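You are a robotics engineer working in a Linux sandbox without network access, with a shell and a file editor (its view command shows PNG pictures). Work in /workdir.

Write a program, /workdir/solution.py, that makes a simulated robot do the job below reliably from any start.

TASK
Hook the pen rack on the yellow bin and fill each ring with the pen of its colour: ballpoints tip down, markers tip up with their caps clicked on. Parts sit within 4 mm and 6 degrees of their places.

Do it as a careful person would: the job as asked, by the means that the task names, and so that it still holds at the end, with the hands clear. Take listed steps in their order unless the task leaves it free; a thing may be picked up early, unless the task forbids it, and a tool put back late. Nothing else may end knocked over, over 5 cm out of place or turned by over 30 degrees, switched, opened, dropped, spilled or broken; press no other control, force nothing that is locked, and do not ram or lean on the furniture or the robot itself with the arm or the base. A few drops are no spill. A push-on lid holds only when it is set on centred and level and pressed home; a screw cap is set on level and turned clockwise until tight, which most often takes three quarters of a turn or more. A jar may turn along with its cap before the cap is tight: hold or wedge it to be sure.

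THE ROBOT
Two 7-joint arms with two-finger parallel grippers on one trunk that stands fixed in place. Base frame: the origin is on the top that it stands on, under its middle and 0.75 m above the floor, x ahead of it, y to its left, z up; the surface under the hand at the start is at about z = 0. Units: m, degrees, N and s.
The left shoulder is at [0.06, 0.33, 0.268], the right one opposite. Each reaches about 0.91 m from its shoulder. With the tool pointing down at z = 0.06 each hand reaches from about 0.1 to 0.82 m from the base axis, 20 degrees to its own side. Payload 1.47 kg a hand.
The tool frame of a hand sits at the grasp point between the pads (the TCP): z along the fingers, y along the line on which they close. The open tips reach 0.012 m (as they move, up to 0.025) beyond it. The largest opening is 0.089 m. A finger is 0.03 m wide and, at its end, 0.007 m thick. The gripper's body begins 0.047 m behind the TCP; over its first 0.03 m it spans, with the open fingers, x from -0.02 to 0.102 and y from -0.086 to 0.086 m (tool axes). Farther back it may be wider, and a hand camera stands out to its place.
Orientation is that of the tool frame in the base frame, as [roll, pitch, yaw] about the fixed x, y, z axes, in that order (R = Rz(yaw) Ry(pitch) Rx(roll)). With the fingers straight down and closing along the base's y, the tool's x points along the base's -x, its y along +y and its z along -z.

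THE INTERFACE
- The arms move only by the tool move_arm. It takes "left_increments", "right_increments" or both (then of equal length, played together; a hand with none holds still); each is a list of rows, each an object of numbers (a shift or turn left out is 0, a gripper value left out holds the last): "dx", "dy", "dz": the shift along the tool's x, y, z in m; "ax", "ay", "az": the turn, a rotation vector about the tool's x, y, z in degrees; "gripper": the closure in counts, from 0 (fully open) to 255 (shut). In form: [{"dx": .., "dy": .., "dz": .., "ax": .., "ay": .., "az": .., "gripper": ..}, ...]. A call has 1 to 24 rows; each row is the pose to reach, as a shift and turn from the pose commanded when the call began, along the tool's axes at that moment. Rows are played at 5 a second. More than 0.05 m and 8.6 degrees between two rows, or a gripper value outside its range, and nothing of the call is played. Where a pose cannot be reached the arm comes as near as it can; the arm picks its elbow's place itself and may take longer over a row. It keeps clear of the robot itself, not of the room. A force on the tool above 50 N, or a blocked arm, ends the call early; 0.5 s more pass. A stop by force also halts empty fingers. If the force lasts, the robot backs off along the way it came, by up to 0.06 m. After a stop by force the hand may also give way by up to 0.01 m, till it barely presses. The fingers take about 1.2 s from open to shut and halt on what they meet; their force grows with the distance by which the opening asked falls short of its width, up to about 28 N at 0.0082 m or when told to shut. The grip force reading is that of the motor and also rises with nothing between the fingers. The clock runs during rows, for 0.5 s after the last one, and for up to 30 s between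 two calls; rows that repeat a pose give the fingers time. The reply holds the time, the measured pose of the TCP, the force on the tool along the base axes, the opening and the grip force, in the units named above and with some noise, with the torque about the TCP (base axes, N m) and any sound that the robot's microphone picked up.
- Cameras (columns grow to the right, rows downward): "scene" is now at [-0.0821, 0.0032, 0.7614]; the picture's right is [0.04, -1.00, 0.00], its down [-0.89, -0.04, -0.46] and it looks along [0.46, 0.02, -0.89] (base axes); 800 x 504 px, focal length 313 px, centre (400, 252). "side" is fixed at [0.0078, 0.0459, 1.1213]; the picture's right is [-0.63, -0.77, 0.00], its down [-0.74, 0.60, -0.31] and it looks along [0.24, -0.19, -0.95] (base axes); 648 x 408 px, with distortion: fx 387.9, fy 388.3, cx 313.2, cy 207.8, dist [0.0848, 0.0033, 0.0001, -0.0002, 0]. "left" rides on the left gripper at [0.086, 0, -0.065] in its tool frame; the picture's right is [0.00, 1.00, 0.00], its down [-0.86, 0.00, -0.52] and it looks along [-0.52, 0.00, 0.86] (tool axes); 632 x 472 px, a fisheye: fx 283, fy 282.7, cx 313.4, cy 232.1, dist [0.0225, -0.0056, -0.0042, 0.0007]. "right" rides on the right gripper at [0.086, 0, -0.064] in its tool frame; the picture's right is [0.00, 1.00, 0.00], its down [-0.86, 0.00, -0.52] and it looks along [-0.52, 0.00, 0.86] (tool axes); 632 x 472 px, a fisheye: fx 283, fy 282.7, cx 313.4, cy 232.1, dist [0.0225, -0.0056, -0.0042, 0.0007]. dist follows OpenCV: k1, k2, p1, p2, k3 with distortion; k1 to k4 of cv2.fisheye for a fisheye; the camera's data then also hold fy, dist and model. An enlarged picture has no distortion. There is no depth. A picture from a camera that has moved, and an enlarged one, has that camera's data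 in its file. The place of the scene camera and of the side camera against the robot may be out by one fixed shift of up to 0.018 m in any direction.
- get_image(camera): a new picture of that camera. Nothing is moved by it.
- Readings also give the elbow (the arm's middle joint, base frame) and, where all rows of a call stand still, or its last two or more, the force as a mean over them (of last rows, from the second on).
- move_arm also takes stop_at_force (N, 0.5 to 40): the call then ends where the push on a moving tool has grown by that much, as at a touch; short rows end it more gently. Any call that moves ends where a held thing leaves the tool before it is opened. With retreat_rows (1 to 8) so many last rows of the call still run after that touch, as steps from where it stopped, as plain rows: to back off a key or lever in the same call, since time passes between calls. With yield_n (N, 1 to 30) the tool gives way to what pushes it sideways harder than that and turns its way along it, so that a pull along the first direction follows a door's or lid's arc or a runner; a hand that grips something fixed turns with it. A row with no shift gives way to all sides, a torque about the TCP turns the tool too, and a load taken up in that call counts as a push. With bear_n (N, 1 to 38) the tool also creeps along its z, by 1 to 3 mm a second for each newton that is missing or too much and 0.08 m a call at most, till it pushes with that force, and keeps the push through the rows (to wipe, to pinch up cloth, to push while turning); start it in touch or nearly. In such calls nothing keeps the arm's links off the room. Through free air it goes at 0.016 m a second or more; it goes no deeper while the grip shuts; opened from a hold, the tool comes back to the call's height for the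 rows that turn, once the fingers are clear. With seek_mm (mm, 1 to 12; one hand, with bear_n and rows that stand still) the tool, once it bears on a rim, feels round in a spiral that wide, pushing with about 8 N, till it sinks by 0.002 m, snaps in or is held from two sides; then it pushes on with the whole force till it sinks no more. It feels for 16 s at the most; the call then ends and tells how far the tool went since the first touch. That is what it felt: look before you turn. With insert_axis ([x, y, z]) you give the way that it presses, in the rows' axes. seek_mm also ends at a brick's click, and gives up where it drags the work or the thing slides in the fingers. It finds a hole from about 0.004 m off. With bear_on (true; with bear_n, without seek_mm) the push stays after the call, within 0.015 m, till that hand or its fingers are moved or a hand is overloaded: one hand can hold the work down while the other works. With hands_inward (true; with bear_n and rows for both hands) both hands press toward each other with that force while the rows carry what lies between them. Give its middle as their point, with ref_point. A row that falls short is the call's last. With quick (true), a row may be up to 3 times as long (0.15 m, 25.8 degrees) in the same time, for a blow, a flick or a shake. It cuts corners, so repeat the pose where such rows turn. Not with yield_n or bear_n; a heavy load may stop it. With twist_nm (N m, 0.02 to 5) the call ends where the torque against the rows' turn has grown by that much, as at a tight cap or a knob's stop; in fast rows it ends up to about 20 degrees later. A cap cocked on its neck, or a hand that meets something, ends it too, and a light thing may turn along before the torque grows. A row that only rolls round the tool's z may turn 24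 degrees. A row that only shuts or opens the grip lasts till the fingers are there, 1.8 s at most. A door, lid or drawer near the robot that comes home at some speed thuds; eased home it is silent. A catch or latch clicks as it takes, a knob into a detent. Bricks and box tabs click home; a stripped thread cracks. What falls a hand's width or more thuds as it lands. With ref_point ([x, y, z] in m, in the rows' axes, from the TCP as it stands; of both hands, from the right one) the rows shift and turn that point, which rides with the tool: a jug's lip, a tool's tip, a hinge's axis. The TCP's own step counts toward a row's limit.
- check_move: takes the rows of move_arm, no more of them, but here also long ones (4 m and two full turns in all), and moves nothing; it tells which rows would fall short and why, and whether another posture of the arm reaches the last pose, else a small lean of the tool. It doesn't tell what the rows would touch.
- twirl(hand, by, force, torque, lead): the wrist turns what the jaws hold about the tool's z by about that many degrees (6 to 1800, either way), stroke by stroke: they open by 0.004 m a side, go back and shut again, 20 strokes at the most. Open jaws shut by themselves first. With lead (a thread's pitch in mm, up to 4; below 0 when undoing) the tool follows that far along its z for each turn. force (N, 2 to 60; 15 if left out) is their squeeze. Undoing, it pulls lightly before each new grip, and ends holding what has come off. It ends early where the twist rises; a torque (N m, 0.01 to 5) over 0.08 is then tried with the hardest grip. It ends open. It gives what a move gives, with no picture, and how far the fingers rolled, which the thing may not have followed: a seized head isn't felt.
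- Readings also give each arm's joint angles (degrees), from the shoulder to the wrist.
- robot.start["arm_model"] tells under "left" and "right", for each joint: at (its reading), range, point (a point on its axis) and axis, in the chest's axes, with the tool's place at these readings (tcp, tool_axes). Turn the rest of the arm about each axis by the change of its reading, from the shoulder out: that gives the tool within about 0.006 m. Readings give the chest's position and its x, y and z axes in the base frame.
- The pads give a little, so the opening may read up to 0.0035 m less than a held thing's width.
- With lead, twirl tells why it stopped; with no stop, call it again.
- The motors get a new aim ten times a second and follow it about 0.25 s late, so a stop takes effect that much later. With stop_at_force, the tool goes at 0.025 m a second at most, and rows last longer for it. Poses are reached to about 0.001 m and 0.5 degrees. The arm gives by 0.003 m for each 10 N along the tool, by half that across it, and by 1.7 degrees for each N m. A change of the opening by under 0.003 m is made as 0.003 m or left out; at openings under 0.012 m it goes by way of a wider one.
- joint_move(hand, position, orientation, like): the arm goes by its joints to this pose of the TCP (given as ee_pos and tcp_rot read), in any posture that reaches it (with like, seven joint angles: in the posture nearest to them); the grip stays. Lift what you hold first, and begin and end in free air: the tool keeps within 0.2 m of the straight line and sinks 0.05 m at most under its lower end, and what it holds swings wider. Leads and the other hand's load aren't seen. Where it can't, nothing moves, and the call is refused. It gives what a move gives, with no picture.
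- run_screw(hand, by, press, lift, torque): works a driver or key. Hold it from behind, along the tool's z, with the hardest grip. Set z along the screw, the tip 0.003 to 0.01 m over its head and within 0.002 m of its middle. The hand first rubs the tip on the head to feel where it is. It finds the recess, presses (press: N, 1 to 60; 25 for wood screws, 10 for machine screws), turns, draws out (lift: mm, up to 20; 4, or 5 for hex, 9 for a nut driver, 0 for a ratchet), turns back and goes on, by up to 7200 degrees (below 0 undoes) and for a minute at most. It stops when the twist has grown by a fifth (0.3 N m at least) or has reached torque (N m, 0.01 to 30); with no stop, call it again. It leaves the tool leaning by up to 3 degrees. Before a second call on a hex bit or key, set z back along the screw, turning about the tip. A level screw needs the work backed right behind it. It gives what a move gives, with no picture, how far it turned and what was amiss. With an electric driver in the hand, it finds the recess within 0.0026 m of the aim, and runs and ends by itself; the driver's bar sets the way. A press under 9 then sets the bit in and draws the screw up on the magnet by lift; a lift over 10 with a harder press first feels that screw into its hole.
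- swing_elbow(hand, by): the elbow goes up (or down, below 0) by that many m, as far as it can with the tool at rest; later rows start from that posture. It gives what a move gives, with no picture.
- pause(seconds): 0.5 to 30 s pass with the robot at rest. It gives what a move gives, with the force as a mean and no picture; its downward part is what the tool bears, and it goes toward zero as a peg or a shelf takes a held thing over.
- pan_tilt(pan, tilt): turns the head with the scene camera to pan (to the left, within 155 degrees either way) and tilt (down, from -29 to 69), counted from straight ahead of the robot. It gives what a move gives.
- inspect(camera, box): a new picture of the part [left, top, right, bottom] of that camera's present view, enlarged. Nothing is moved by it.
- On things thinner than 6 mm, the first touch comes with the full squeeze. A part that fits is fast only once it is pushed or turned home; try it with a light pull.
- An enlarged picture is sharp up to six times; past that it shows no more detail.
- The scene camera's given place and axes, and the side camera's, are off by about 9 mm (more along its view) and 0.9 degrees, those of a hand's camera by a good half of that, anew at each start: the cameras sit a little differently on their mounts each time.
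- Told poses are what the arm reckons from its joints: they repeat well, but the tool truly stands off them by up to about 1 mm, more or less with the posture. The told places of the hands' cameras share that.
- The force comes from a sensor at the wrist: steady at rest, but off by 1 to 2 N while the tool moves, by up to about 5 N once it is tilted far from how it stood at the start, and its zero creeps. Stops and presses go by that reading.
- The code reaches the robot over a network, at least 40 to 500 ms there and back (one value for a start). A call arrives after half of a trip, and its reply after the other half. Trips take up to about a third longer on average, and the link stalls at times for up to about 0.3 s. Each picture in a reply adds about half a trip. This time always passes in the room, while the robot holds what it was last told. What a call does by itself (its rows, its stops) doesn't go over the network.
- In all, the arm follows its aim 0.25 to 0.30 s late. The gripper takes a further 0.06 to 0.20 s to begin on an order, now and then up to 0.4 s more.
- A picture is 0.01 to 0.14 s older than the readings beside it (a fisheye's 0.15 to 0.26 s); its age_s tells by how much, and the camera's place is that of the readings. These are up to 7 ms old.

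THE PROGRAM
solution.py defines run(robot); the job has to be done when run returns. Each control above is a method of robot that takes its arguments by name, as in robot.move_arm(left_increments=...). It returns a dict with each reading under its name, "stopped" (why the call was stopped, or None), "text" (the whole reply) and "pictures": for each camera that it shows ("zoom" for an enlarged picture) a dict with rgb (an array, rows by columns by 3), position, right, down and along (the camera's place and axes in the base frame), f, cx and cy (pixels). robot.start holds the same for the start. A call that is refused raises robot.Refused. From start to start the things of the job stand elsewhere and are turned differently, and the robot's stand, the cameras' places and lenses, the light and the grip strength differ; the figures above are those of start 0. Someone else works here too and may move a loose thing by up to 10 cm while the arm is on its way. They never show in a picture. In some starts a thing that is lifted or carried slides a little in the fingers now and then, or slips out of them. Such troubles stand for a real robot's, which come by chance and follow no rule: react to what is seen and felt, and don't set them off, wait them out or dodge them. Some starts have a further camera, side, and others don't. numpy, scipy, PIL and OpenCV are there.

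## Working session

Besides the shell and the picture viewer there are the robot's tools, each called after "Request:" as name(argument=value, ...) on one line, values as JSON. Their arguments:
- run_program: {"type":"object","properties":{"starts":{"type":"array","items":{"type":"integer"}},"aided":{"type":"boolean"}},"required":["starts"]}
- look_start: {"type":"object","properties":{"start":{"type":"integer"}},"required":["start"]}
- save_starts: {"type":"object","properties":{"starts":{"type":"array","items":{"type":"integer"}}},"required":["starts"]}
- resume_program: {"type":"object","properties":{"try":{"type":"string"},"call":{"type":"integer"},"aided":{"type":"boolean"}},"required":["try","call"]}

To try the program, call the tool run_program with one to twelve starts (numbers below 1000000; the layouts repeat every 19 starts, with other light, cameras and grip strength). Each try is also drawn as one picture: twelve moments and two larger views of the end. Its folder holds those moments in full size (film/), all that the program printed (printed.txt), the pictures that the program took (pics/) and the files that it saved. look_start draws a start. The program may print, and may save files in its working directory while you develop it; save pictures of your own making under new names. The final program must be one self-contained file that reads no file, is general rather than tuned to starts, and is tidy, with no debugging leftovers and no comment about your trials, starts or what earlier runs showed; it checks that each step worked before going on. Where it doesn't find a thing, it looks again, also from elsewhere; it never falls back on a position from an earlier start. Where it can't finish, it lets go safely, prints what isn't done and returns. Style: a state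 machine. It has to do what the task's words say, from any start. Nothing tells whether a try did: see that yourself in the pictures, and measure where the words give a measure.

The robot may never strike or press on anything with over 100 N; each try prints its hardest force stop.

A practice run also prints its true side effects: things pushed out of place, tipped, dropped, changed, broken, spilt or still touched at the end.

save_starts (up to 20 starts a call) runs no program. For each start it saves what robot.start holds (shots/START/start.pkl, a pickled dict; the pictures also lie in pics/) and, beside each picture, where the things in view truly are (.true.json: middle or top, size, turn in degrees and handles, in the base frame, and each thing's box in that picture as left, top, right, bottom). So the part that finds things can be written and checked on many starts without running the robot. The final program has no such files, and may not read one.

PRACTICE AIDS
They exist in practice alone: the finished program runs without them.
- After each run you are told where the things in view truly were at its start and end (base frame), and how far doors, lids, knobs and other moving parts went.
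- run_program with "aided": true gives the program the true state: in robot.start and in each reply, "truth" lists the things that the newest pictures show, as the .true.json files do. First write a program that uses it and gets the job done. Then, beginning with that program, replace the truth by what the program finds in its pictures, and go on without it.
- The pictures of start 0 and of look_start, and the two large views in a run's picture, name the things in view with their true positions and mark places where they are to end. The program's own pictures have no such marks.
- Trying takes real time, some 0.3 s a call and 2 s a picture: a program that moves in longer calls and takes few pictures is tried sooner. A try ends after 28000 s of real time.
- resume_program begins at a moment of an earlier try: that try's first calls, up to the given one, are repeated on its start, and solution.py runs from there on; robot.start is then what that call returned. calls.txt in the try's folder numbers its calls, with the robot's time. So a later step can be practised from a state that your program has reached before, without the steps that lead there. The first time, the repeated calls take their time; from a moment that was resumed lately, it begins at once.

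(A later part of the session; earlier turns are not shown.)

```bash
cd /workdir; cat src/c_body.py src/d_fit.py src/e_eyes.py
```

```text
# ---------------------------------------------------------------- moving the robot

def grip_counts(opening):
    return int(round(np.clip(255 * (1 - opening / FULL_OPENING), 0, 255)))


class Body:
    """The robot's controls, and its latest readings."""

    def __init__(self, robot):
        self.robot = robot
        self.reading = robot.start
        chest = np.array(robot.start["chest position"])
        self.chains = {hand: Chain(robot.start["arm_model"][hand], chest) for hand in HANDS}
        self.aims = {hand: self.pose(hand) for hand in HANDS}
        self.views = dict(robot.start["pictures"])

    def act(self, control, **arguments):
        try:
            reply = getattr(self.robot, control)(**arguments)
        except self.robot.Refused as refusal:
            raise Refusal(f"{control} was refused: {refusal}") from None
        if "left_ee_pos" in reply:
            self.reading = reply
        self.views.update(reply.get("pictures") or {})
        return reply

    def pose(self, hand):
        return pose(self.reading[f"{hand}_ee_pos"], turn("xyz", self.reading[f"{hand}_tcp_rot"]))

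    def posture(self, hand):
        return np.radians(self.reading[f"{hand}_joint angles"])

    def opening(self, hand):
        return self.reading[f"{hand}_gripper_width"]

    def force(self, hand):
        return np.array(self.reading.get(f"{hand}_mean force", self.reading[f"{hand}_contact_force"]))

    def moment(self, hand):
        return np.array(self.reading[f"{hand}_moment"])

    def play(self, hand, rows, **options):
        return self.act("move_arm", **{f"{hand}_increments": rows}, **options)

    def glide(self, hand, target, stride=0.03, opening=None, rest=0, **options):
        """Move the tool in a straight line; `rest` rows at the end let it settle."""
        change = inverse(self.aims[hand]) @ target
        shift, twist = change[:3, 3], Rotation.from_matrix(change[:3, :3]).as_rotvec(degrees=True)
        count = min(24 - rest, max(1, math.ceil(np.linalg.norm(shift) / stride), math.ceil(np.linalg.norm(twist) / 7.5)))
        grip = {} if opening is None else {"gripper": grip_counts(opening)}
        rows = [dict(zip(("dx", "dy", "dz", "ax", "ay", "az"), (np.r_[shift, twist] * min(row / count, 1)).tolist()), **grip)
                for row in range(1, count + rest + 1)]
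        reply = self.play(hand, rows, **options)
        distance, angle = gap(self.pose(hand), target)
        self.aims[hand] = target
        if reply["stopped"]:
            self.aims[hand] = shifted(target, self.pose(hand)[:3, 3] - target[:3, 3])
        elif "stop_at_force" not in options and (angle > 2.5 or distance > 0.004):
            self.aims[hand] = self.pose(hand)
        return reply

    def go(self, hand, target, **options):
        """A glide that has to arrive."""
        self.glide(hand, target, **options)
        distance, angle = gap(self.pose(hand), target)
        if distance > 0.004 or angle > 2.5:
            raise Trouble(f"the {hand} hand stopped {distance * 1000:.0f} mm and {angle:.0f} degrees short")

    def rise(self, hand, height, **options):
        self.glide(hand, shifted(self.aims[hand], UP * height), **options)

    def seek(self, hand):
        """Bear down and feel round in a spiral until the held thing sinks into a hole."""
        self.play(hand, [{}] * 2, bear_n=8, seek_mm=4, insert_axis=(-self.pose(hand)[2, :3]).tolist())
        self.aims[hand] = self.pose(hand)

    def set_opening(self, hand, opening):
        self.play(hand, [{"gripper": grip_counts(opening)}] * 2)
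        return self.opening(hand)

    def swing(self, hand, posture):
        """Go by the joints to a nearby posture."""
        target = self.chains[hand].tool(posture[None])[0]
        self.act("joint_move", hand=hand, position=target[:3, 3].tolist(), orientation=roll_pitch_yaw(target), like=np.degrees(posture).tolist())
        self.aims[hand] = target
        if gap(self.pose(hand), target)[0] > 0.02:
            self.aims[hand] = self.pose(hand)
            raise Trouble(f"the {hand} arm was stopped on its way")


# ---------------------------------------------------------------- planning round the things in the room

Box = namedtuple("Box", "frame half rounding")
Plan = namedtuple("Plan", "cost hand choice posture")
NO_BALLS = np.zeros((0, 4))
CLUTTER_HEIGHT = 0.06
UNSEEN_HEIGHT = 0.27
TALL_MARGIN = 0.02
TRAVEL_MARGINS = (0.03, 0.02, 0.012)
MOST_BULGE = 0.02
DETOUR_COST = 0.3


def solids_of(thing, place):
    return [Box(place @ pose(np.add(low, high) / 2), np.subtract(high, low) / 2, thing.rounding) for low, high in thing.boxes]


def distance_to_box(points, solid):
    beyond = np.abs((points - solid.frame[:3, 3]) @ solid.frame[:3, :3]) - solid.half
    return np.linalg.norm(np.maximum(beyond, 0), axis=-1) + np.minimum(beyond.max(axis=-1), 0) - solid.rounding


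def least_gap(middles, radii, others, other_radii):
    squares = (middles ** 2).sum(-1)[..., :, None] + (others ** 2).sum(-1)[..., None, :] - 2 * middles @ np.swapaxes(others, -1, -2)
    return (np.sqrt(np.maximum(squares, 0)) - radii[:, None] - other_radii).min(axis=(-1, -2))


class Planner:
    """Finds postures and paths that keep clear of the table, the known things and the robot itself."""

    def __init__(self, body):
        self.body = body
        self.solids = []
        self.seen = []  # circles (middle, radius) within which the tall things are known
        self.tall = None
        self.load = NO_BALLS
        self.parked = {}
        self.random = np.random.default_rng(0)

    def carried(self, hand):
        return np.vstack([gripper_balls(self.body.opening(hand)), self.load])

    def avoid(self, points):
        """Keep clear of these points on tall things, of what is under them and of what may be a little above them."""
        if len(points):
            self.tall = cKDTree(np.vstack([points + UP * height for height in np.arange(-0.09, 0.1, 0.03)]))

    def room_clearance(self, middles, radii):
        clear = np.where(middles[..., 2] < radii - 0.0005, 0, 1.0)
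        for solid in self.solids:
            clear = np.minimum(clear, distance_to_box(middles, solid))
        if self.tall is not None:
            clear = np.minimum(clear, self.tall.query(middles, distance_upper_bound=0.16)[0] - TALL_MARGIN)
        return clear - radii

    def room_for(self, paths, tool_balls):
        """The least room that each path (a list of the tool's poses) leaves to balls that ride on the tool."""
        paths = np.asarray(paths)
        middles = np.einsum("kmab,sb->kmsa", paths[..., :3, :3], tool_balls[:, :3]) + paths[:, :, None, :3, 3]
        return self.room_clearance(middles, tool_balls[:, 3]).min(axis=(1, 2))

    def beyond_seen(self, points):
        return np.min([np.linalg.norm(points[..., :2] - middle[:2], axis=-1) - radius for middle, radius in self.seen] or [1], axis=0)

    def clutter_height(self, middles):
        """How high unlisted things may reach: low where the table has been looked over, high elsewhere."""
        return np.interp(self.beyond_seen(middles), (0, 0.15), (CLUTTER_HEIGHT, UNSEEN_HEIGHT))

    def clearance(self, hand, postures, tool_balls, planning=False):
        """The least room left to the tool by the things, to the arm by the things, and to both by the robot.
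        In planning, the other arm counts as parked and the tool may go down among the clutter."""
        chain, other = self.body.chains[hand], HANDS[hand == "left"]
        middles, radii = chain.balls(postures, tool_balls)
        link = np.r_[chain.ball_link, np.full(len(tool_balls), 7)]
        room = self.room_clearance(middles, radii)
        over_clutter = np.minimum(room, middles[..., 2] - radii - self.clutter_height(middles))
        tool = (room if planning else over_clutter)[:, link == 7].min(axis=1)
        arm = over_clutter[:, (link >= 3) & (link < 7)].min(axis=1)
        other_posture = self.parked[other][0].posture if planning and other in self.parked else self.body.posture(other)
        others, other_radii = self.body.chains[other].balls(other_posture[None], np.array(PALM_BALLS + [(0, 0, -0.01, 0.06)]))
        fixed = np.vstack([np.c_[others[0], other_radii], MAST_BALLS])
        own = least_gap(middles[:, link > 1], radii[link > 1], fixed[:, :3], fixed[:, 3])
        for inner, outer in ((link <= 1, link >= 4), (link == 2, link >= 5), (link == 3, link >= 6), (link == 4, link == 7)):
            own = np.minimum(own, least_gap(middles[:, inner], radii[inner], middles[:, outer], radii[outer]))
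        return tool, arm, own

    def seeds(self, hand, count):
        chain = self.body.chains[hand]
        seeds = self.random.uniform(chain.low, chain.high, (count, 7))
        seeds[:, 1], seeds[:, 3] = self.random.uniform(-0.7, 1.2, count), self.random.uniform(1.0, 2.8, count)
        seeds[:, [0, 2, 4]] *= 0.7
        return seeds

    def plans(self, hand, choices, tool_balls, tries=24):
        """Postures to begin the choices in, the easiest first. A choice is a list of poses that the tool glides
        through; the first is in free air. Choices that can't be done are left out."""
        chain, now = self.body.chains[hand], self.body.posture(hand)
        choices = np.asarray(choices)
        which = np.repeat(np.flatnonzero(self.room_for(choices, tool_balls) > 0), tries)
        postures = self.seeds(hand, len(which))
        postures[::tries] = now
        first, cost = None, np.zeros(len(which))
        for step in range(choices.shape[1]):
            if not len(which):
                return []
            before = postures
            postures, good = chain.solve(choices[which, step], before)
            first = postures if step == 0 else first
            good &= (step == 0) | (np.abs(postures - before).max(axis=1) < 0.9)
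            which, postures, first, cost = which[good], postures[good], first[good], cost[good]
            tool, arm, own = self.clearance(hand, postures, tool_balls, planning=True)
            cost = cost + (chain.awkwardness(postures) + 2 * np.maximum(0, 1 - own / 0.05) ** 2 + np.maximum(0, 1 - arm / 0.08) ** 2
                           + 0.3 * np.maximum(0, 1 - tool / 0.02) ** 2 + 2 * np.maximum(0, 1 - tool / 0.003) ** 2) * 3 / choices.shape[1]
            good = (arm > 0.012) & (own > 0.015)
            which, postures, first, cost = which[good], postures[good], first[good], cost[good]
        elbows = np.einsum("nab,b->na", chain.links(first)[:, 3], np.r_[chain.points[3], 1])
        cost = cost + 0.06 * np.abs(first - now).sum(axis=1) + 2 * (0.57 - elbows[:, 2])
        best = {}
        for index in np.argsort(cost):
            best.setdefault((which[index], *(first[index, [0, 4]] > 0)), Plan(cost[index], hand, int(which[index]), first[index]))
        return list(best.values())

    def is_clear(self, hand, start, end, margin):
        """Whether the straight way between two postures is free. Where an end is tight, the way may be as tight near it."""
        length = np.abs(end - start).max()
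        along = np.linspace(0, length, max(4, int(length / 0.04)))
        tool, arm, own = self.clearance(hand, np.linspace(start, end, len(along)), self.carried(hand))
        for room, wanted in ((tool, margin), (arm, margin + 0.012), (own, 0.015)):
            allowed = np.minimum(wanted, np.minimum(room[0] + 0.075 * along, room[-1] + 0.075 * along[::-1]) - 0.003)
            if (room < allowed).any():
                return False
        return True

    def way(self, hand, goal, margin):
        """Postures that lead to the goal, if any do: the shortest free chain among random ones between here and there."""
        chain, start = self.body.chains[hand], self.body.posture(hand)
        if self.is_clear(hand, start, goal, margin):
            return [goal]
        shares = self.random.uniform(-0.3, 1.3, (1500, 1)).clip(0, 1)
        vias = (start + shares * (goal - start) + self.random.normal(0, 1, (1500, 7)) * self.random.uniform(0.1, 0.8, (1500, 1))).clip(chain.low, chain.high)
        tool, arm, own = self.clearance(hand, vias, self.carried(hand))
        vias = vias[(tool > margin + 0.02) & (arm > margin + 0.03) & (own > 0.025) & (chain.tool(vias)[:, 2, 3] < 0.65) & (chain.awkwardness(vias) < 1.5)]
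        stops = np.vstack([start, goal, vias[:250]])
        lengths = np.linalg.norm((stops[:, None] - stops) * [1, 1, 1, 1, 0.7, 0.7, 0.3], axis=2)
        lengths, free = lengths + 0.15 * lengths ** 2 + 0.6, set()
        for _ in range(700):
            toward = dijkstra(lengths, indices=1, return_predecessors=True)[1]
            route = [0]
            while toward[route[-1]] >= 0:
                route.append(toward[route[-1]])
            if route[-1] != 1:
                break
            for leg in zip(route, route[1:]):
                if leg not in free and not self.is_clear(hand, *stops[list(leg)], margin):
                    lengths[leg] = lengths[leg[::-1]] = np.inf
                    break
                free.add(leg)
            else:
                return list(stops[route[1:]])
        return []

    def route(self, plans):
        """The easiest of an arm's plans to which there is a free way, and that way. A narrow one is the last resort."""
        hand = plans[0].hand
        start = self.body.posture(hand)
        for margin in TRAVEL_MARGINS:
            for plan in sorted(plans[:8], key=lambda plan: plan.cost + DETOUR_COST * (not self.is_clear(hand, start, plan.posture, margin)))[:4]:
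                ends = self.way(hand, plan.posture, margin)
                if ends:
                    trace("route", margin, len(ends))
                    return plan, ends
        raise NoWay(f"the {hand} arm found no way")

    def follow(self, hand, end, longest=1.3):
        """Swing straight to a posture, in stretches so short and so nearly straight that the arm has to keep to them.
        Gives whether it did."""
        start = self.body.posture(hand)
        track = self.body.chains[hand].tool(np.linspace(start, end, 21))[:, :3, 3]
        bulge = np.linalg.norm(track - np.linspace(track[0], track[-1], 21), axis=1).max()
        count = math.ceil(max(np.abs(end - start)[:6].max() / longest, math.sqrt(bulge / MOST_BULGE), 0.5))
        for posture in np.linspace(start, end, 1 + count)[1:]:
            try:
                self.body.swing(hand, posture)
                trace("swing", hand, np.round(np.degrees(self.body.posture(hand) - posture)), self.body.reading["time"])
            except Refusal:
                trace("refused", np.round(np.degrees(self.body.posture(hand))), np.round(np.degrees(posture)))
                if longest < 0.2:
                    raise
                self.follow(hand, posture, longest / 3)
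            if np.abs(self.body.posture(hand) - posture).max() > 0.35:
                return False
        return True

    def travel(self, plans):
        """Swing an arm to one of its plans. Plan anew where it strays, and try another where it is refused. Gives that plan."""
        hand = plans[0].hand
        for _ in range(5):
            plan, ends = self.route(plans)
            try:
                for end in ends:
                    if not self.follow(hand, end):
                        break
            except Refusal:
                plans = [other for other in plans if np.abs(other.posture - plan.posture).max() > 0.5] or plans
            if np.all(np.less(gap(self.body.pose(hand), self.body.chains[hand].tool(plan.posture[None])[0]), (0.01, 3))):
                return plan
        raise NoWay(f"the {hand} arm did not keep to its way")


# ---------------------------------------------------------------- pictures, and fitting outlines to them

GAMMA = 2.1


class Picture:
    """A picture with its camera's pose (axes right, down, along) and the balls and boxes that may hide things in it."""

    def __init__(self, data, frame=None, blinds=NO_BALLS):
        self.data = data
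        axes = Rotation.from_matrix(np.column_stack([data["right"], data["down"], data["along"]])).as_matrix()
        self.frame = pose(data["position"], axes) if frame is None else frame
        self.eye = self.frame[:3, 3]
        self.blinds = blinds[np.linalg.norm(blinds[:, :3] - self.eye, axis=1) > blinds[:, 3] + 0.02]
        self.screens = []
        self.light = cv2.GaussianBlur((data["rgb"].astype(np.float32) / 255) ** GAMMA, (0, 0), 0.6)
        self.size = np.array(self.light.shape[1::-1])
        self.focal, self.centre = np.array([data["f"], data.get("fy", data["f"])]), np.array([data["cx"], data["cy"]])
        if data.get("model") == "fisheye":
            self.angles = np.linspace(0, 1.08, 600)
            self.radii = self.angles * np.polyval([*data["dist"][::-1], 1], self.angles ** 2)
        else:
            self.angles = np.linspace(0, 1.2, 1200)
            self.radii = np.tan(self.angles)

    def behind(self, balls=NO_BALLS, boxes=()):
        """The same picture, knowing that these hide things too."""
        picture = copy.copy(self)
        picture.blinds, picture.screens = np.vstack([self.blinds, balls]), [*self.screens, *boxes]
        return picture

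    def project(self, points):
        local = (points - self.eye) @ self.frame[:3, :3]
        off_axis = np.hypot(local[..., 0], local[..., 1]) + 1e-9
        radii = np.interp(np.arctan2(off_axis, local[..., 2]), self.angles, self.radii, right=9.0)
        return self.centre + self.focal * local[..., :2] * (radii / off_axis)[..., None]

    def rays(self, pixels):
        flat = (pixels - self.centre) / self.focal
        radii = np.linalg.norm(flat, axis=-1, keepdims=True) + 1e-9
        angles = np.interp(radii, self.radii, self.angles)
        return np.concatenate([flat / radii * np.sin(angles), np.cos(angles)], axis=-1) @ self.frame[:3, :3].T

    def frames(self, points):
        pixels = self.project(points)
        return ((pixels > 2) & (pixels < self.size - 3)).all(axis=-1)

    def shows(self, points):
        distances = np.linalg.norm(points - self.eye, axis=-1, keepdims=True)
        toward = self.blinds[:, :3] - self.eye
        along = (points - self.eye) @ toward.T / distances
        hidden = (along > 0) & (along < distances) & ((toward ** 2).sum(axis=1) - along ** 2 < self.blinds[:, 3] ** 2)
        shown = self.frames(points) & ~hidden.any(axis=-1)
        for box in self.screens:
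            start, ways = carry(inverse(box.frame), self.eye), (points - self.eye) @ box.frame[:3, :3] + 1e-12
            enters, leaves = np.sort([(side * box.half - start) / ways for side in (-1, 1)], axis=0)
            shown &= enters.max(axis=-1) > np.minimum(leaves.min(axis=-1), 1)
        return shown

    def sample(self, points):
        """Colours, in proportion to the light, at a two-dimensional array of points."""
        return cv2.remap(self.light, self.project(points).astype(np.float32), None, cv2.INTER_LINEAR, borderMode=cv2.BORDER_REPLICATE)

    def log_colours(self, points):
        return np.log(255 * self.sample(points) ** (1 / GAMMA) + 15)


def units(vectors):
    return vectors / (np.linalg.norm(vectors, axis=-1, keepdims=True) + 1e-12)


def strokes(segments, spacing):
    """Points along straight segments, each followed by the segment's direction."""
    rows = []
    for start, end in np.asarray(segments, float):
        count = max(2, round(np.linalg.norm(end - start) / spacing))
        rows += [np.r_[start + (end - start) * (step + 0.5) / count, unit(end - start)] for step in range(count)]
    return np.array(rows)


def best_step(strength, slopes, middle, spread, random):
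    """The step that puts most outline points on strong edges, by a narrowing random search."""
    mean, rows = np.zeros(len(spread)), np.arange(len(strength))
    for _ in range(12):
        steps = random.multivariate_normal(mean, spread, 500)
        columns = np.clip(np.rint(steps @ slopes.T).astype(int) + strength.shape[1] // 2, 0, strength.shape[1] - 1)
        scores = strength[rows, columns].mean(axis=1) - 0.002 * ((steps + middle) ** 2).sum(axis=1)
        elite = steps[np.argsort(-scores)[:40]]
        mean, spread = elite.mean(axis=0), 0.75 * np.atleast_2d(np.cov(elite.T)) + 0.25 * spread
    return mean


def fit(pictures, outline, frame, doubts, reach, pivot=np.eye(4), sharpness=0.0003):
    """Move `frame` so that the thing's outline lies on the pictures' edges, looking `reach` far for them.

    `outline(eye)` gives points and their directions along the edges, in the thing's frame. `doubts` tells how far off
    the three shifts and three turns (degrees) of its `pivot` may be. Gives the pose and the share of the outline found."""
    scale = np.r_[doubts[:3], np.radians(doubts[3:])]
    free, random = np.flatnonzero(scale), np.random.default_rng(0)
    moved, found = np.zeros(len(free)), 0.0
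    for blur in np.geomspace(max(reach / 8, sharpness), sharpness, 5):
        strength, slopes = [], []
        for picture in pictures:
            eye = carry(inverse(frame), picture.eye)
            points, along = np.hsplit(outline(eye), 2)
            seen = picture.shows(carry(frame, points))
            points, across = points[seen], units(np.cross(along, points - eye))[seen]
            if len(points):
                pitch = np.maximum(blur, 0.8 * np.linalg.norm(points - eye, axis=1, keepdims=True) / picture.focal[0]) / 5
                colours = picture.sample(carry(frame, points[:, None] + np.arange(-60, 61)[:, None] * (pitch * across)[:, None]))
                colours /= colours[:, 40:81].mean(axis=1, keepdims=True) + 0.01
                change = np.linalg.norm(gaussian_filter1d(colours, 3, axis=1, order=1), axis=2) * 7.5
                strength.append(gaussian_filter1d(change / (change + 0.6), 3, axis=1))
                points, across = carry(inverse(pivot), points), across @ pivot[:3, :3]
                slopes.append((np.c_[across, np.cross(points, across)] * scale)[:, free] / pitch)
        if sum(map(len, strength)) < 12:
            return frame, 0.0
        strength, slopes = np.vstack(strength), np.vstack(slopes)
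        strength -= np.median(strength, axis=1, keepdims=True)
        spread = np.linalg.inv(np.eye(len(free)) + slopes.T @ slopes / len(slopes) / 25 ** 2)
        step = best_step(strength, slopes, moved, spread, random)
        moved += step
        change = np.zeros(6)
        change[free] = step * scale[free]
        frame = frame @ pivot @ pose(change[:3], Rotation.from_rotvec(change[3:]).as_matrix()) @ inverse(pivot)
        columns = np.clip(np.rint(slopes @ step).astype(int) + 60, 0, 120)
        found = np.mean(strength[np.arange(len(columns)), columns] > 0.1)
    return frame, found


# ---------------------------------------------------------------- the cameras

# Outline of an open finger as its hand's camera sees it, in tool axes (mm).
FINGER_EDGES = np.array([[(15.8, 46.9, 10.8), (15.9, 50.4, 10.8)], [(16.1, 51.5, 9.0), (16.3, 51.3, -3.0)],
                         [(8.3, 58.3, -13.3), (8.3, 58.3, -24.3)], [(10.0, 44.4, 11.6), (-10.0, 44.4, 11.6)],
                         [(-14.5, 44.4, 8.0), (-14.5, 44.4, -20.0)], [(13.5, 60.6, -35.7), (9.6, 64.2, -35.1)]]) / 1000
PALM = Box(pose([0.004, 0, -0.07]), np.array([0.0237, 0.043, 0.023]), 0)


class Eyes:
    """Takes pictures, and knows where the hands' cameras really sit."""

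    def __init__(self, body):
        self.body = body
        self.mounts = {hand: CAMERA_MOUNT for hand in HANDS}

    def calibrate(self, hand, data):
        """Find the camera's place on the hand from where it sees the open fingers."""
        fingers = strokes(np.vstack([FINGER_EDGES, FINGER_EDGES * [1, -1, 1]]), 0.001)
        tool, found = fit([Picture(data, CAMERA_MOUNT)], lambda eye: fingers, np.eye(4), (0.004, 0.004, 0.007, 0.35, 0.35, 0.35), 0.015)
        if found > 0.75:
            self.mounts[hand] = inverse(tool) @ CAMERA_MOUNT
        return found > 0.75

    def picture(self, data, frame):
        """A picture that knows which parts of it the robot hides."""
        balls = [MAST_BALLS]
        for hand, chain in self.body.chains.items():
            middles, radii = chain.balls(self.body.posture(hand)[None], np.zeros((0, 4)))
            balls += [np.c_[middles[0], radii], carry_balls(self.body.pose(hand), gripper_balls(self.body.opening(hand)))]
        palms = [Box(self.body.pose(hand) @ PALM.frame, PALM.half, 0) for hand in HANDS]
        return Picture(data, frame, np.vstack(balls)).behind(boxes=palms)

    def look(self, camera, around=None):
        """A new picture; with `around`, enlarged to the part that shows these points."""
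        frame = None
        if camera in HANDS:
            self.body.act("pause", seconds=0.5)
            frame = self.body.pose(camera) @ self.mounts[camera]
        if around is None:
            return self.picture(self.body.act("get_image", camera=camera)["pictures"][camera], frame)
        whole = Picture(self.body.views[camera], frame)
        pixels = whole.project(around)
        low = np.clip(pixels.min(axis=0) - 12, 0, whole.size - 60)
        high = np.clip(pixels.max(axis=0) + 12, low + 60, whole.size)
        return self.picture(self.body.act("inspect", camera=camera, box=[int(edge) for edge in (*low, *high)])["pictures"]["zoom"], frame)
```

```bash
cd /workdir; cat src/f_things.py src/g_table.py
```

```text
# ---------------------------------------------------------------- the things of the job

# Each paint's hue, how far off it may seem, and the saturations from which it begins to count and counts in full.
HUES = {"red": (2, 11, 0.35, 0.7), "orange": (32, 10, 0.3, 0.6), "yellow": (55, 11, 0.6, 1.0), "green": (107, 16, 0.15, 0.3),
        "teal": (180, 11, 0.42, 0.65), "blue": (-135, 14, 0.25, 0.5), "purple": (-83, 22, 0.15, 0.35)}
PAINTS = [*HUES, "white", "dim", "black", "pitch"]

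# How a thing looks when it rests on the table. `rest` is its pose in a level frame on the table. `wanted` and
# `unwanted` are groups of (point in that frame, paint); the first wanted point is the one that is searched for.
# Its `weight` is low where many other things look like it.
Pattern = namedtuple("Pattern", "rest wanted unwanted weight", defaults=[1.0])


def circle(middle, radius, count):
    return np.array([np.r_[middle + radius * heading(angle), heading(angle + 90)] for angle in np.arange(count) * 360 / count])


def polyline(corners, spacing):
    return strokes(list(zip(corners, corners[1:])), spacing)


class Bin:
    """Origin on the table under its middle, x toward its low front."""
    name = "bin"
    middle = np.array([0, 0, 0.055])
    half = np.array([0.119, 0.0805])
    rounding = 0
    rims = [[(0.1198, -0.076, 0.0555), (0.1198, 0.076, 0.0555)], [(0.115, 0.0805, 0.06), (0.085, 0.0805, 0.1085), (-0.1, 0.0805, 0.1085)],
            [(-0.119, 0.076, 0.1085), (-0.119, -0.076, 0.1085)], [(-0.1, -0.0805, 0.1085), (0.085, -0.0805, 0.1085), (0.115, -0.0805, 0.06)]]
    foot = [(0.088, -0.075, 0), (0.088, 0.075, 0), (-0.102, 0.075, 0), (-0.102, -0.075, 0), (0.088, -0.075, 0)]
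    boxes = [((-0.119, -0.08, 0.09), (-0.098, 0.08, 0.11)), ((-0.103, -0.076, 0), (-0.098, 0.076, 0.09)), ((0.088, -0.079, 0), (0.118, 0.079, 0.056)),
             ((-0.103, -0.075, 0), (0.105, -0.07, 0.09)), ((-0.103, 0.07, 0), (0.105, 0.075, 0.09)),
             ((-0.103, -0.081, 0.09), (0.092, -0.07, 0.11)), ((-0.103, 0.07, 0.09), (0.092, 0.081, 0.11))]

    def __init__(self):
        self.walls = [(polyline(rim, 0.003), polyline(self.foot[side:side + 2], 0.003)) for side, rim in enumerate(self.rims)]
        rim = np.vstack([rim[::7, :3] for rim, _ in self.walls])
        inside = [((0.03, 0, 0.1), "yellow")] + [(point * [0.93, 0.88, 1], "yellow") for point in rim]
        self.patterns = [Pattern(np.eye(4), [inside], [[(point * [1.1, 1.15, 1], "yellow") for point in rim]])]

    def outline(self, eye):
        """Of each wall, the rim or the foot: whichever stands out against the table."""
        return np.vstack([foot if np.cross(foot[0, 3:], rim[len(rim) // 2, :3] - foot[0, :3]) @ (eye - foot[0, :3]) > 0 else rim
                          for rim, foot in self.walls])


class Rack:
    """Origin on its plate under the middle of its tab, x toward the ballpoints' row."""
    name = sort = "rack"
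    middle = np.array([-0.0095, 0, 0])
    alike_ends = False
    rounding = 0
    width = 0.0075
    height = 0.046
    depth = 0.042
    seat = pose([-0.0555, 0, 0.114])
    holes = {colour: np.array([row, (place - 1.5) * 0.035, 0.0]) for row, colours in
             ((-0.0303, "black orange purple teal"), (0.0303, "red white blue clear")) for place, colour in enumerate(colours.split())}
    boxes = [((-0.068, -0.083, -0.046), (0.049, 0.083, 0.0)), ((-0.004, -0.023, 0), (0.004, 0.023, 0.03))]
    surround = np.array(list(itertools.product((-0.055, 0.052), (-0.078, 0.078), (0,))))
    tab = np.array([(0, y, z, 0.008) for y in (-0.016, -0.005, 0.005, 0.016) for z in (0.009, 0.022)])
    balls = np.array([(x, y, -0.028, 0.02) for x in (-0.045, -0.01, 0.025) for y in (-0.058, -0.02, 0.02, 0.058)]
                     + [(x, y, -0.004, 0.015) for x in np.linspace(-0.06, 0.041, 6) for y in np.linspace(-0.075, 0.075, 8)])

    def __init__(self):
        radii = {colour: (0.0096, 0.016) if hole[0] < 0 else (0.0065, 0.0128) for colour, hole in self.holes.items()}
        self.edges = np.vstack([circle(self.holes[colour], radius, 24) for colour in radii for radius in radii[colour]])
        self.rings = {colour: [(point, colour) for point in circle(self.holes[colour], np.mean(radii[colour]), 6)[:, :3]] for colour in radii}
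        self.patterns = [self.resting(UP * height) for height in (self.height, self.seat[2, 3])]

    def resting(self, top):
        """The rings' paints have to be there, and not between the rows."""
        wanted = [[(point + top, paint) for colour in colours.split() for point, paint in self.rings[colour]]
                  for colours in ("red orange", "teal blue purple", "black white")]
        return Pattern(pose(top), wanted, [[(self.holes[colour] * [0, 1, 0] + top, colour) for colour in ("red", "teal", "orange", "blue")]])

    def outline(self, eye):
        return self.edges


class Round:
    """A pen or a cap. Origin at the end that goes down, x along it.

    `profile` lists (place, radius) along it, `stripes` (end, paint), `marks` the places
    where an edge runs round it, and `clip` is a line beside it, all in mm."""

    def __init__(self, sort, name, profile, stripes, marks, clip=None):
        self.sort, self.name, self.profile = sort, name, np.array(profile) / 1000
        self.length, self.radius = self.profile[-1, 0], self.profile[:, 1].max()
        self.middle = np.array([self.length / 2, 0, 0])
        self.width = 2 * self.radius_at(self.length / 2)
        self.stripes, self.marks, self.alike_ends = stripes, np.array(marks) / 1000, stripes[0][1] == stripes[-1][1]
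        self.boxes, self.rounding = [((0.003, 0, 0), (self.length - 0.003, 0, 0))], self.radius + 0.0005
        places = np.linspace(self.radius, self.length - self.radius, math.ceil(self.length / self.radius / 1.3))
        self.balls = np.array([(place, 0, 0, self.radius) for place in places])
        self.surround = np.array(list(itertools.product((-0.008, self.length + 0.008), *[(-self.radius - 0.003, self.radius + 0.003)] * 2)))
        lines = [[(*one, 0), (*other, 0)] for one, other in zip(self.profile, self.profile[1:]) if other[0] - one[0] > 0.003]
        self.sides = strokes(lines + ([] if clip is None else [np.array(clip) / 1000]), 0.002)
        self.patterns = [self.resting(stripes, pose(UP * self.radius), 0.007)]

    def radius_at(self, place):
        return np.interp(place, *self.profile.T)

    def resting(self, stripes, rest, beyond):
        """Its stripes' paints have to be there, and to stop at both flanks and both ends."""
        ends = np.array([0] + [end for end, _ in stripes]) / 1000
        wanted = [[(carry(rest, (place, 0, 0)), paint) for place in np.linspace(start + 0.004, end - 0.004, max(2, round((end - start) / 0.01)))]
                  for start, end, (_, paint) in zip(ends, ends[1:], stripes) if paint]
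        unwanted = [[(point + [0, side * (self.radius + 0.007), 0], paint) for stripe in wanted for point, paint in stripe] for side in (-1, 1)]
        unwanted.append([(carry(rest, (place, 0, 0)) + [way * steps * beyond, 0, 0], stripe[0][1]) for steps in (1, 1.5, 2)
                         for place, way, stripe in ((0, -1, wanted[0]), (self.length, 1, wanted[-1]))])
        wanted.sort(key=lambda stripe: (stripe[0][1] in ("white", "dim") and self.name != "white", -len(stripe)))
        return Pattern(rest, wanted, unwanted)

    def outline(self, eye):
        distance = np.linalg.norm(eye[1:])
        toward = np.r_[0, eye[1:]] / distance
        aside = np.cross([1, 0, 0], toward)
        edges = []
        for side in (-aside, aside):
            radii = self.sides[:, 1:2]
            points = self.sides[:, :1] * [1, 0, 0] + radii * side / np.sqrt(np.maximum(0.1, 1 - (radii / distance) ** 2))
            edges.append(np.c_[points, self.sides[:, 3:4] * [1, 0, 0] + self.sides[:, 4:5] * side])
        for mark in self.marks:
            end_on = (mark == self.marks[0] and eye[0] < 0) or (mark == self.marks[-1] and eye[0] > self.length)
            facing, angles = -toward if end_on else toward, np.linspace(-0.9, 0.9, 9)[:, None]
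            points = [mark, 0, 0] + self.radius_at(mark) * (np.cos(angles) * facing + np.sin(angles) * aside)
            edges.append(np.c_[points, np.cos(angles) * aside - np.sin(angles) * facing])
        return np.vstack(edges)


def make_things():
    barrel = [(0, 7.0), (2, 7.5), (18, 7.5), (18.1, 8.5), (102, 8.5)]
    capped = barrel + [(102.1, 8.75), (136, 8.75), (143.5, 7.5)]
    bare = barrel + [(102.1, 6.5), (118, 6.5), (128, 3.5), (128.1, 2.4), (136, 1.2)]
    slim = [(0, 1.3), (16, 4.5), (16.1, 5.2), (50, 5.2), (50.1, 4.75), (130, 4.75), (130.1, 2.75), (139, 2.75)]
    clip = [(88, 8, 0), (124, 8, 0)]
    things = [Rack(),
              Round("marker", "black", capped, [(19, "black"), (62, "white"), (143, "black")], (0, 19.5, 61.5, 143)),
              Round("marker", "teal", capped, [(82, "teal"), (102, "white"), (143, "teal")], (2, 82.5, 101.7, 143.3)),
              *[Round("marker", colour, bare, [(82, colour), (128, "white")], (2, 82.5, 101.7, 128.3, 136)) for colour in ("orange", "purple")],
              *[Round("cap", f"{colour} cap", [(0, 8.75), (34, 8.75), (42, 7.5)], [(42, colour)], (0, 42)) for colour in ("orange", "purple")],
              Round("ballpoint", "red", slim, [(66, "red"), (88, "white"), (139, "red")], (0, 66, 88, 129.5, 139), clip),
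              Round("ballpoint", "white", slim, [(130, "white"), (139, "green")], (0, 130, 139), clip),
              Round("ballpoint", "blue", slim, [(66, "blue"), (88, "white"), (139, "blue")], (0, 67.5, 86, 129.5, 139), clip),
              Round("ballpoint", "clear", slim, [(16, None), (50, "black"), (139, "white")], (0, 16, 50.3, 129.7, 138.7), clip)]
    things = {thing.name: thing for thing in [Bin(), *things]}
    # A cap may also stand, and on a light ground the clear barrel looks dim.
    for cap in (things["orange cap"], things["purple cap"]):
        cap.patterns.insert(0, cap.resting(cap.stripes, pose([0, 0, 0], turn("y", -90)), 0.014))
    clear = things["clear"]
    clear.patterns.append(clear.resting([(16, None), (50, "pitch"), (92, "dim")], pose(UP * clear.radius), 0.007)._replace(weight=0.68))
    return things


# ---------------------------------------------------------------- finding things by their paint

CELL = 0.002
MAP_CORNER = np.array([-0.4, -1.0, 0.006])
MAP_SIZE = (700, 1000)
Sighting = namedtuple("Sighting", "worth match grain pose")


def ramp(values, low, high):
    return np.clip((values - low) / (high - low), 0, 1)


def paints_in(colours, lighter):
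    """How much of each paint there is in logarithmic colours that are so much lighter than what lies around them."""
    red, green, blue = np.moveaxis(colours, -1, 0)
    warm, leafy = red - (green + blue) / 2, (green - blue) * 0.866
    hues, saturation = np.degrees(np.arctan2(leafy, warm)), np.hypot(warm, leafy)
    shares = [ramp(saturation, weak, strong) * ramp(np.abs(wrap(hues - hue)), off + 6, off) for hue, off, weak, strong in HUES.values()]
    grey = ramp(saturation, 0.5, 0.3)
    white = ramp(lighter, 0.03, 0.25) * (1 - shares[PAINTS.index("purple")])
    dim, black, pitch = ramp(lighter, -0.04, -0.15) * ramp(lighter, -0.65, -0.45), ramp(lighter, -0.2, -0.5), ramp(lighter, -0.55, -0.8)
    return np.array(shares + [shade * grey for shade in (white, dim, black, pitch)])


def paint_share(picture, place, marks):
    """How much of their hues a picture shows at those marks (point on a thing, paint) that are in sight."""
    points = carry(place, [point for point, paint in marks if paint in HUES])
    hues = [PAINTS.index(paint) for _, paint in marks if paint in HUES]
    shares = paints_in(picture.log_colours(points[None]), np.zeros((1, len(points))))[hues, 0, range(len(points))]
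    shown = picture.shows(points)
    return shares[shown].sum() / max(3, shown.sum())


class PaintMap:
    """The paints that a picture shows, laid out on the table."""

    def __init__(self, picture):
        self.picture, self.eye = picture, picture.eye
        points = MAP_CORNER + CELL * np.moveaxis(np.mgrid[:MAP_SIZE[0], :MAP_SIZE[1], :1][..., 0], 0, -1)
        colours = picture.log_colours(points)
        light = colours.mean(axis=2)
        around = cv2.medianBlur(((light - 2.5) * 80).clip(0, 255).astype(np.uint8), 31) / np.float32(80) + 2.5
        shown = np.kron(picture.shows(points[2::5, 2::5]), np.ones((5, 5), bool)) & picture.frames(points)
        shown[[0, -1]], shown[:, [0, -1]] = False, False
        self.paints = paints_in(colours, light - around) * shown

    def grain(self, point):
        """The length on the table that one pixel covers there."""
        return ((point - self.eye) ** 2).sum(axis=-1) / self.eye[2] / self.picture.focal[0]

    def stretch(self, heights):
        """How much farther from the camera a point at this height appears on the map."""
        return (self.eye[2] - MAP_CORNER[2]) / np.maximum(0.01, self.eye[2] - heights)

    def share(self, places, ways, group):
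        """How much of a group's paints is there, for patterns at these places and ways (complex numbers)."""
        points = np.array([point for point, _ in group], np.float32)
        seen = (places[:, None] + ways[:, None] * (points[:, 0] + 1j * points[:, 1]) - complex(*self.eye[:2])) * self.stretch(points[:, 2])
        cells = (seen + complex(*(self.eye - MAP_CORNER)[:2])) / CELL + (0.5 + 0.5j)
        rows, columns = cells.real.astype(np.int32).clip(0, MAP_SIZE[0] - 1), cells.imag.astype(np.int32).clip(0, MAP_SIZE[1] - 1)
        return self.paints[[PAINTS.index(paint) for _, paint in group], rows, columns].mean(axis=1)

    def matches(self, pattern):
        """Places, ways and matches at which the pattern fits at all."""
        first, paint = pattern.wanted[0][0]
        cells = np.argwhere(self.paints[PAINTS.index(paint)] > 0.5)
        cells = cells[np.random.default_rng(0).permutation(len(cells))[:6000]]
        firsts = (self.eye[:2] + (MAP_CORNER[:2] + cells * CELL - self.eye[:2]) / self.stretch(first[2])) @ [1, 1j]
        ways = np.tile(np.exp(1j * np.radians(np.arange(0, 360, 4))), len(cells)).astype(np.complex64)
        places = (np.repeat(firsts, 90) - ways * complex(*first[:2])).astype(np.complex64)
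        promising = self.share(places, ways, pattern.wanted[0][::math.ceil(len(pattern.wanted[0]) / 5)]) > 0.45
        places, ways = places[promising], ways[promising]
        matches = np.ones(len(places))
        for group in pattern.wanted:
            matches *= ((self.share(places, ways, group) + 0.1) / 1.1) ** (1 / len(pattern.wanted))
            places, ways, matches = (values[matches > 0.4] for values in (places, ways, matches))
        return places, ways, matches - np.max([self.share(places, ways, group) for group in pattern.unwanted], axis=0)

    def search(self, thing):
        """Where the thing may rest: the best few matches of its patterns, each worth less if seen from afar."""
        sightings = []
        for pattern in thing.patterns:
            places, ways, matches = self.matches(pattern)
            middles = places + ways * complex(*carry(pattern.rest, thing.middle)[:2])
            for _ in range(3):
                if matches.max(initial=0) < 0.35:
                    break
                around = np.abs(middles - middles[matches.argmax()]) < 0.04
                alike = np.flatnonzero(around & (matches > matches.max() - 0.02))
                best = alike[np.abs(middles[alike] - middles[alike].mean()).argmin()]
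                found = level_pose(places[best].real, places[best].imag, 0, np.angle(ways[best], deg=True)) @ pattern.rest
                grain = self.grain(carry(found, thing.middle))
                sightings.append(Sighting(pattern.weight * matches[best] * (1.1 - min(0.9, 80 * grain)), matches[best], grain, found))
                matches[around] = 0
        return sorted(sightings, key=lambda sighting: -sighting.worth)


# ---------------------------------------------------------------- what is known of the table

SPOTS = np.moveaxis(np.mgrid[-0.2:0.9:0.05, -0.9:0.95:0.05, :1][..., 0], 0, -1)
WORK_RADIUS = 0.58


def tall_points(pictures, known):
    """Points on things that stand above the clutter, found where the rays to a feature in two pictures meet.
    Stray points are left out, and so are those round the known things (thing, place)."""
    features, points = [], [np.zeros((0, 3))]
    for picture in pictures:
        keys, traits = cv2.SIFT_create(3000, contrastThreshold=0.012).detectAndCompute(cv2.cvtColor(picture.data["rgb"], cv2.COLOR_RGB2GRAY), None)
        if len(keys) > 10:
            features.append((picture, picture.rays(np.array([key.pt for key in keys])), units(np.sqrt(traits))))
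    for (one, rays, traits), (other, other_rays, other_traits) in itertools.combinations(features, 2):
        base, likeness = other.eye - one.eye, traits @ other_traits.T
        likeness[np.abs(units(np.cross(rays, base)) @ other_rays.T) > 0.012] = 0
        best = likeness.argmax(axis=1)
        runner_up, first = np.partition(likeness, -2, axis=1)[:, -2:].T
        across = np.cross(rays, other_rays[best])
        parallax = np.linalg.norm(across, axis=1) + 1e-9
        lengths = (np.cross(base, other_rays[best]) * across).sum(axis=1) / parallax ** 2
        met = one.eye + rays * lengths[:, None]
        good = (likeness.argmax(axis=0)[best] == np.arange(len(best))) & (first > 0.88) & (1 - first < 0.55 * (1 - runner_up))
        good &= (parallax > 0.06) & (lengths > 0.15) & (met[:, 2] > CLUTTER_HEIGHT) & (met[:, 2] < UNSEEN_HEIGHT + 0.03)
        points.append(met[good][one.shows(met[good]) & other.shows(met[good])])
    points = np.unique(np.round(np.vstack(points) / 0.01), axis=0) * 0.01
    for thing, place in known:
        local, corners = carry(inverse(place), points)[:, :2], np.vstack(thing.boxes)[:, :2]
        points = points[((local < corners.min(axis=0) - 0.04) | (local > corners.max(axis=0) + 0.04)).any(axis=1)]
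    return points[(np.linalg.norm(points[:, None] - points, axis=2) < 0.04).sum(axis=1) > 4]


def lies_on(points, thing, place, margin):
    return np.min([distance_to_box(points, solid) for solid in solids_of(thing, place)], axis=0) < margin


class Table:
    """Where the pictures have shown things to rest, and which parts of the table they have not shown well."""

    def __init__(self, things):
        self.things = things
        self.sightings = {name: [] for name in things}
        self.doubted = {name: [] for name in things}
        self.unseen = np.ones(SPOTS.shape[:2])
        self.centre = None
        self.lost_at = {}

    def middle(self, name, sighting):
        return carry(sighting.pose, self.things[name].middle)

    def note(self, picture, names):
        """Search a picture for things; older sightings that it should have confirmed count less. Gives the new ones."""
        paint_map = PaintMap(picture)
        self.unseen[picture.shows(SPOTS) & (paint_map.grain(SPOTS) < 0.0025)] *= 0.3
        fresh = {name: paint_map.search(self.things[name]) for name in names}
        for name in names:
            for index, old in enumerate(self.sightings[name]):
                if picture.shows(carry(old.pose, np.vstack(self.things[name].boxes))).all() and paint_map.grain(self.middle(name, old)) < old.grain:
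                    self.sightings[name][index] = old._replace(worth=old.worth * 0.7)
            self.sightings[name] += fresh[name]
        return fresh

    def doubts(self, name, sighting):
        """The shares of its worth that the doubts round a sighting leave to it."""
        return [share for point, share in self.doubted[name] if np.linalg.norm(point - self.middle(name, sighting)) < 0.04]

    def worth(self, name, sighting):
        """Less for each doubt, and less far from the middle of the work or from where the thing was lost."""
        middle = self.middle(name, sighting)
        afar, astray = (0 if point is None else np.linalg.norm((middle - point)[:2]) for point in (self.centre, self.lost_at.get(name)))
        nearness = (afar < WORK_RADIUS) * (1 - 0.2 * ramp(afar, 0.45, WORK_RADIUS)) * (1 - 0.4 * ramp(astray, 0.15, 0.4))
        return sighting.worth * math.prod(self.doubts(name, sighting)) * nearness

    def best(self, name, least):
        sightings = [sighting for sighting in self.sightings[name] if self.worth(name, sighting) >= least]
        return max(sightings, key=lambda sighting: self.worth(name, sighting), default=None)

    def doubt(self, name, sighting, share):
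        self.doubted[name].append((self.middle(name, sighting), share))

    def vacate(self, thing, place):
        """Drop the thing's sightings. Whatever else was seen in its place was a mistake."""
        for name, sightings in self.sightings.items():
            self.sightings[name] = [sighting for sighting in sightings
                                    if name != thing.name and not lies_on(self.middle(name, sighting), thing, place, 0.015)]

    def confirm(self, thing, place):
        self.vacate(thing, place)
        self.sightings[thing.name], self.doubted[thing.name] = [Sighting(1.0, 1.0, 0.001, place)], []
        self.lost_at.pop(thing.name, None)

    def lose(self, name, point):
        self.sightings[name], self.doubted[name], self.lost_at[name] = [], [], point
        self.unseen[:] = 1

    def unsee(self, point):
        """Something has changed round this point, so it is worth another look."""
        self.unseen[np.linalg.norm(SPOTS - point * [1, 1, 0], axis=2) < 0.15] = 1

    def next_to_see(self, focus):
        """The spot near the focus or the middle of the work that has been seen least."""
        nearness = sum(np.exp(-(np.linalg.norm(SPOTS - point * [1, 1, 0], axis=2) / 0.35) ** 2) for point in (focus, self.centre))
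        need = gaussian_filter(self.unseen, 1.5) * self.unseen * nearness
        spot = SPOTS[np.unravel_index(need.argmax(), need.shape)]
        self.unseen[np.linalg.norm(SPOTS - spot, axis=2) < 0.12] *= 0.3
        return spot
```

```bash
cd /workdir; cat src/h_moves.py; cat dev/sum.sh; dev/sum.sh runs/037_start245 2>&1 | head -40
```

```text
# ---------------------------------------------------------------- grips, and the paths that they take

# `tool` is the tool's pose in the thing's frame, `opening` the fingers' before they shut. Grips of one `kind` hold the thing alike.
Grip = namedtuple("Grip", "kind tool opening cost")
OPEN_WIDER = 0.014
OPEN_BARELY = 0.006
TIP_GAP = 0.0006
HOVER = 0.008
CAP_SEAT = 0.102
NIB_END = 0.136
IN_RING = pose([0.035, 0, 0])
WALL_OPENING = 0.03
RAKE_OPENING = 0.02
RAKE_LENGTH = 0.045
RAKE_CORNER = pose([0.015, 0, fingertip_reach(RAKE_OPENING)])
GRIP_PLACES = {"marker": (0.081, 0.022, 0.105), "cap": (0.025,), "ballpoint": (0.067, 0.028)}
DETOURS = ("relay", "rake", "pinch")


def is_upright(place):
    return place[2, 0] > 0.7


def side_grip(thing, place, yaw, lean, roll, opening):
    """Across a thing that lies on the table, the tips just off the table. With no yaw, the camera is toward its upper end."""
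    axes = turn("x", roll) @ fingers_down(yaw, lean)
    corner = 0.015 * abs(axes[2, 0]) + (opening / 2 + 0.007) * abs(axes[2, 1])
    depth = (thing.radius - TIP_GAP - corner) / -axes[2, 2]
    return pose([place, 0, 0] + axes[:, 2] * (depth - fingertip_reach(thing.width)), axes)


def rake(thing, side, lean):
    """The fingers set down edge-on beyond a lying thing, with the wrist leaning back over it."""
    aside = thing.radius / math.tan(math.radians(45 - lean / 2)) + 0.0015
    return pose([thing.length / 2, -side * aside, TIP_GAP - thing.radius], fingers_down(90 * side, lean)) @ inverse(RAKE_CORNER)


def grips_for(thing, rest):
    """Sets of grips, the better ones first: those that may take the thing home, those that can only carry it to a
    better place, rakes that draw it out from beside something, and slanted pinches that lift it out from there."""
    opening = thing.width + OPEN_WIDER
    if thing.name == "rack":
        return [[Grip(yaw, pose([0, 0, 0.035], fingers_down(yaw)), opening, 0) for yaw in (90, -90)]]
    if is_upright(rest):
        pads = inverse(standing((0, 0, 0), 0)) @ pose([0, 0, 0.031])
        return [[Grip(lean, pads @ pose((0, 0, 0), fingers_down(yaw, lean)) @ pose([0, 0, -0.016]), opening, abs(lean) / 8)
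                 for lean in leans for yaw in range(0, 360, 15)] for leans in ((0, 12, -12), (24, -24, 36))]
    slim = thing.sort == "ballpoint"
    leans, rolls, slants = ((0, 9, 16), (0, 3, -3), (7, -7, 12, -12)) if slim else ((0, 12, 22), (0, 4, -4, 9, -9), (14, -14, 20, -20))
    places, narrow = GRIP_PLACES[thing.sort], thing.width + OPEN_BARELY
    firm = [Grip(lean, side_grip(thing, places[0], 0, lean, roll, opening), opening, (lean / leans[-1]) ** 2 * 0.6 + abs(roll) / rolls[-2] * 0.7)
            for lean in leans for roll in rolls]
    ways = list(itertools.product(places, (0, 180), (0, leans[1], -leans[1])))
    relays, pinches = ([Grip(kind, side_grip(thing, place, yaw, lean, roll, gape), gape, abs(roll) / slants[0] + abs(lean) / 20 + 10 * abs(place - places[0]))
                        for place, yaw, lean in ways for roll in angles]
                       for kind, angles, gape in (("relay", (0, *rolls[-2:]), opening), ("pinch", slants, narrow)))
    rakes = [Grip("rake", rake(thing, side, lean), RAKE_OPENING, abs(lean - 21) / 10) for side in (1, -1) for lean in (15, 18, 21, 24, 27)]
    return [firm, relays, rakes, pinches]


def pick_path(tool):
    """From the pose that looks at a thing down to the tool's pose on it."""
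    return [tool @ pose([0, 0, -back]) for back in (0.13, 0.06, 0.028, 0)]


def rake_path(tool):
    """Along the table toward the side to which the hand leans, straightening it, and up."""
    yaw = bearing(tool[:3, 0])
    drawn = pose((tool @ RAKE_CORNER)[:3, 3] + RAKE_LENGTH * heading(yaw), fingers_down(yaw, 10)) @ inverse(RAKE_CORNER)
    return [drawn, shifted(drawn, 0.08 * UP)]


def grip_path(rest, grip):
    path = pick_path(rest @ grip.tool)
    if grip.kind != "rake":
        return path
    drawn, above = rake_path(path[-1])
    return [above, *path[1:], drawn, above]


def grip_balls(grip, margin):
    """The hand as it goes in for a grip, with a margin round all but the fingers. A rake may brush what is beside it."""
    balls = gripper_balls(grip.opening)
    balls[:, 3] += np.where(balls[:, 2] < -0.03, margin, -0.003 * (grip.kind == "rake"))
    return balls


def wall_paths(place):
    """Ways down onto the bin's side walls, ahead of the rack."""
    return [pick_path(place @ pose([along, side * 0.0755, 0.11], fingers_down(0))) for along in (0.045, 0.06) for side in (1, -1)]


def hook_path(seat, held):
    """The tool's poses: over the bin's front, where the camera sees its back, over the seat, and with the rack home."""
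    return [seat @ pose(shift) @ inverse(held) for shift in ((0.12, 0, 0.075), (0.009, 0, 0.065), (0, 0, 0))]


def ring_path(hole, azimuth, held):
    """The tool's poses: looking at the rack, on to above the ring, just over it, and with the pen home."""
    stops = ((0.11, 0.04), (0.03, 0.038), (0, 0.036), (0, HOVER), (0, -Rack.depth))
    return [standing(hole + out * heading(azimuth) + up * UP, azimuth) @ inverse(held) for out, up in stops]


def cap_path(marker, azimuth, held):
    """The tool's poses: looking at a standing marker, high over it, just over its nib, and with the cap home."""
    high, low, home = (standing(carry(marker, (place, 0, 0)), azimuth) @ inverse(held) for place in (0.2, 0.15, CAP_SEAT))
    return [shifted(high, high[:3, 2] * [-0.1, -0.1, 0]), high, low, home]


def way_out(tool, thing):
    """The tool's poses as the open fingers leave a thing that is home. From a ballpoint they dip at first, under its clip."""
    if tool[2, 2] < -0.7:
        return [shifted(tool, UP * up) for up in (0.03, 0.09)]
    stops = ((0.014, -0.0015), (0.026, 0.014), (0.11, 0.06)) if thing.sort == "ballpoint" else ((0.022, 0.014), (0.11, 0.06))
    return [shifted(tool, back * heading(bearing(-tool[:3, 2])) + up * UP) for back, up in stops]


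def in_pads(planned, reached, rest):
    """The thing's pose in the tool's frame once the pads have centred it and squared it up."""
    miss = inverse(planned) @ reached
    pitch = Rotation.from_matrix(miss[:3, :3]).as_rotvec(degrees=True)[1]
    return inverse(planned @ pose(miss[:3, 3] * [1, 0, 1], turn("y", pitch))) @ rest
#!/bin/bash
# states per thing, with the unusual lines
for r in "$@"; do echo "== $r"; awk '
$1=="---"{ if($5=="choose"){printf "\n"} else if($5=="find"&&last=="choose"){printf "%s %s[%s]:", $6,($7=="cap"?"cap":""),$2} else if($5!~/^(grasp|lift|let_go|check|bring|approach)$/){printf " %s", $5}; last=$5 }
$1=="!!!"&&$2!="sim"{ $1=""; printf " <<%s>>", $0 }
$2=="depth"&&$NF!=ld{ printf " d=%s", $NF; ld=$NF }
$1=="---"{ld=""}
$2=="route"&&$3<0.02{ printf " NARROW" }
$2=="refused"{ printf " REFUSED" }
$2=="landed"{ printf " landed" }
$2=="look"{ printf " look" }
END{printf "\n"}' runs/$r/trace.txt; done
== runs/037_start245
awk: fatal: cannot open file `runs/runs/037_start245/trace.txt' for reading: No such file or directory
```

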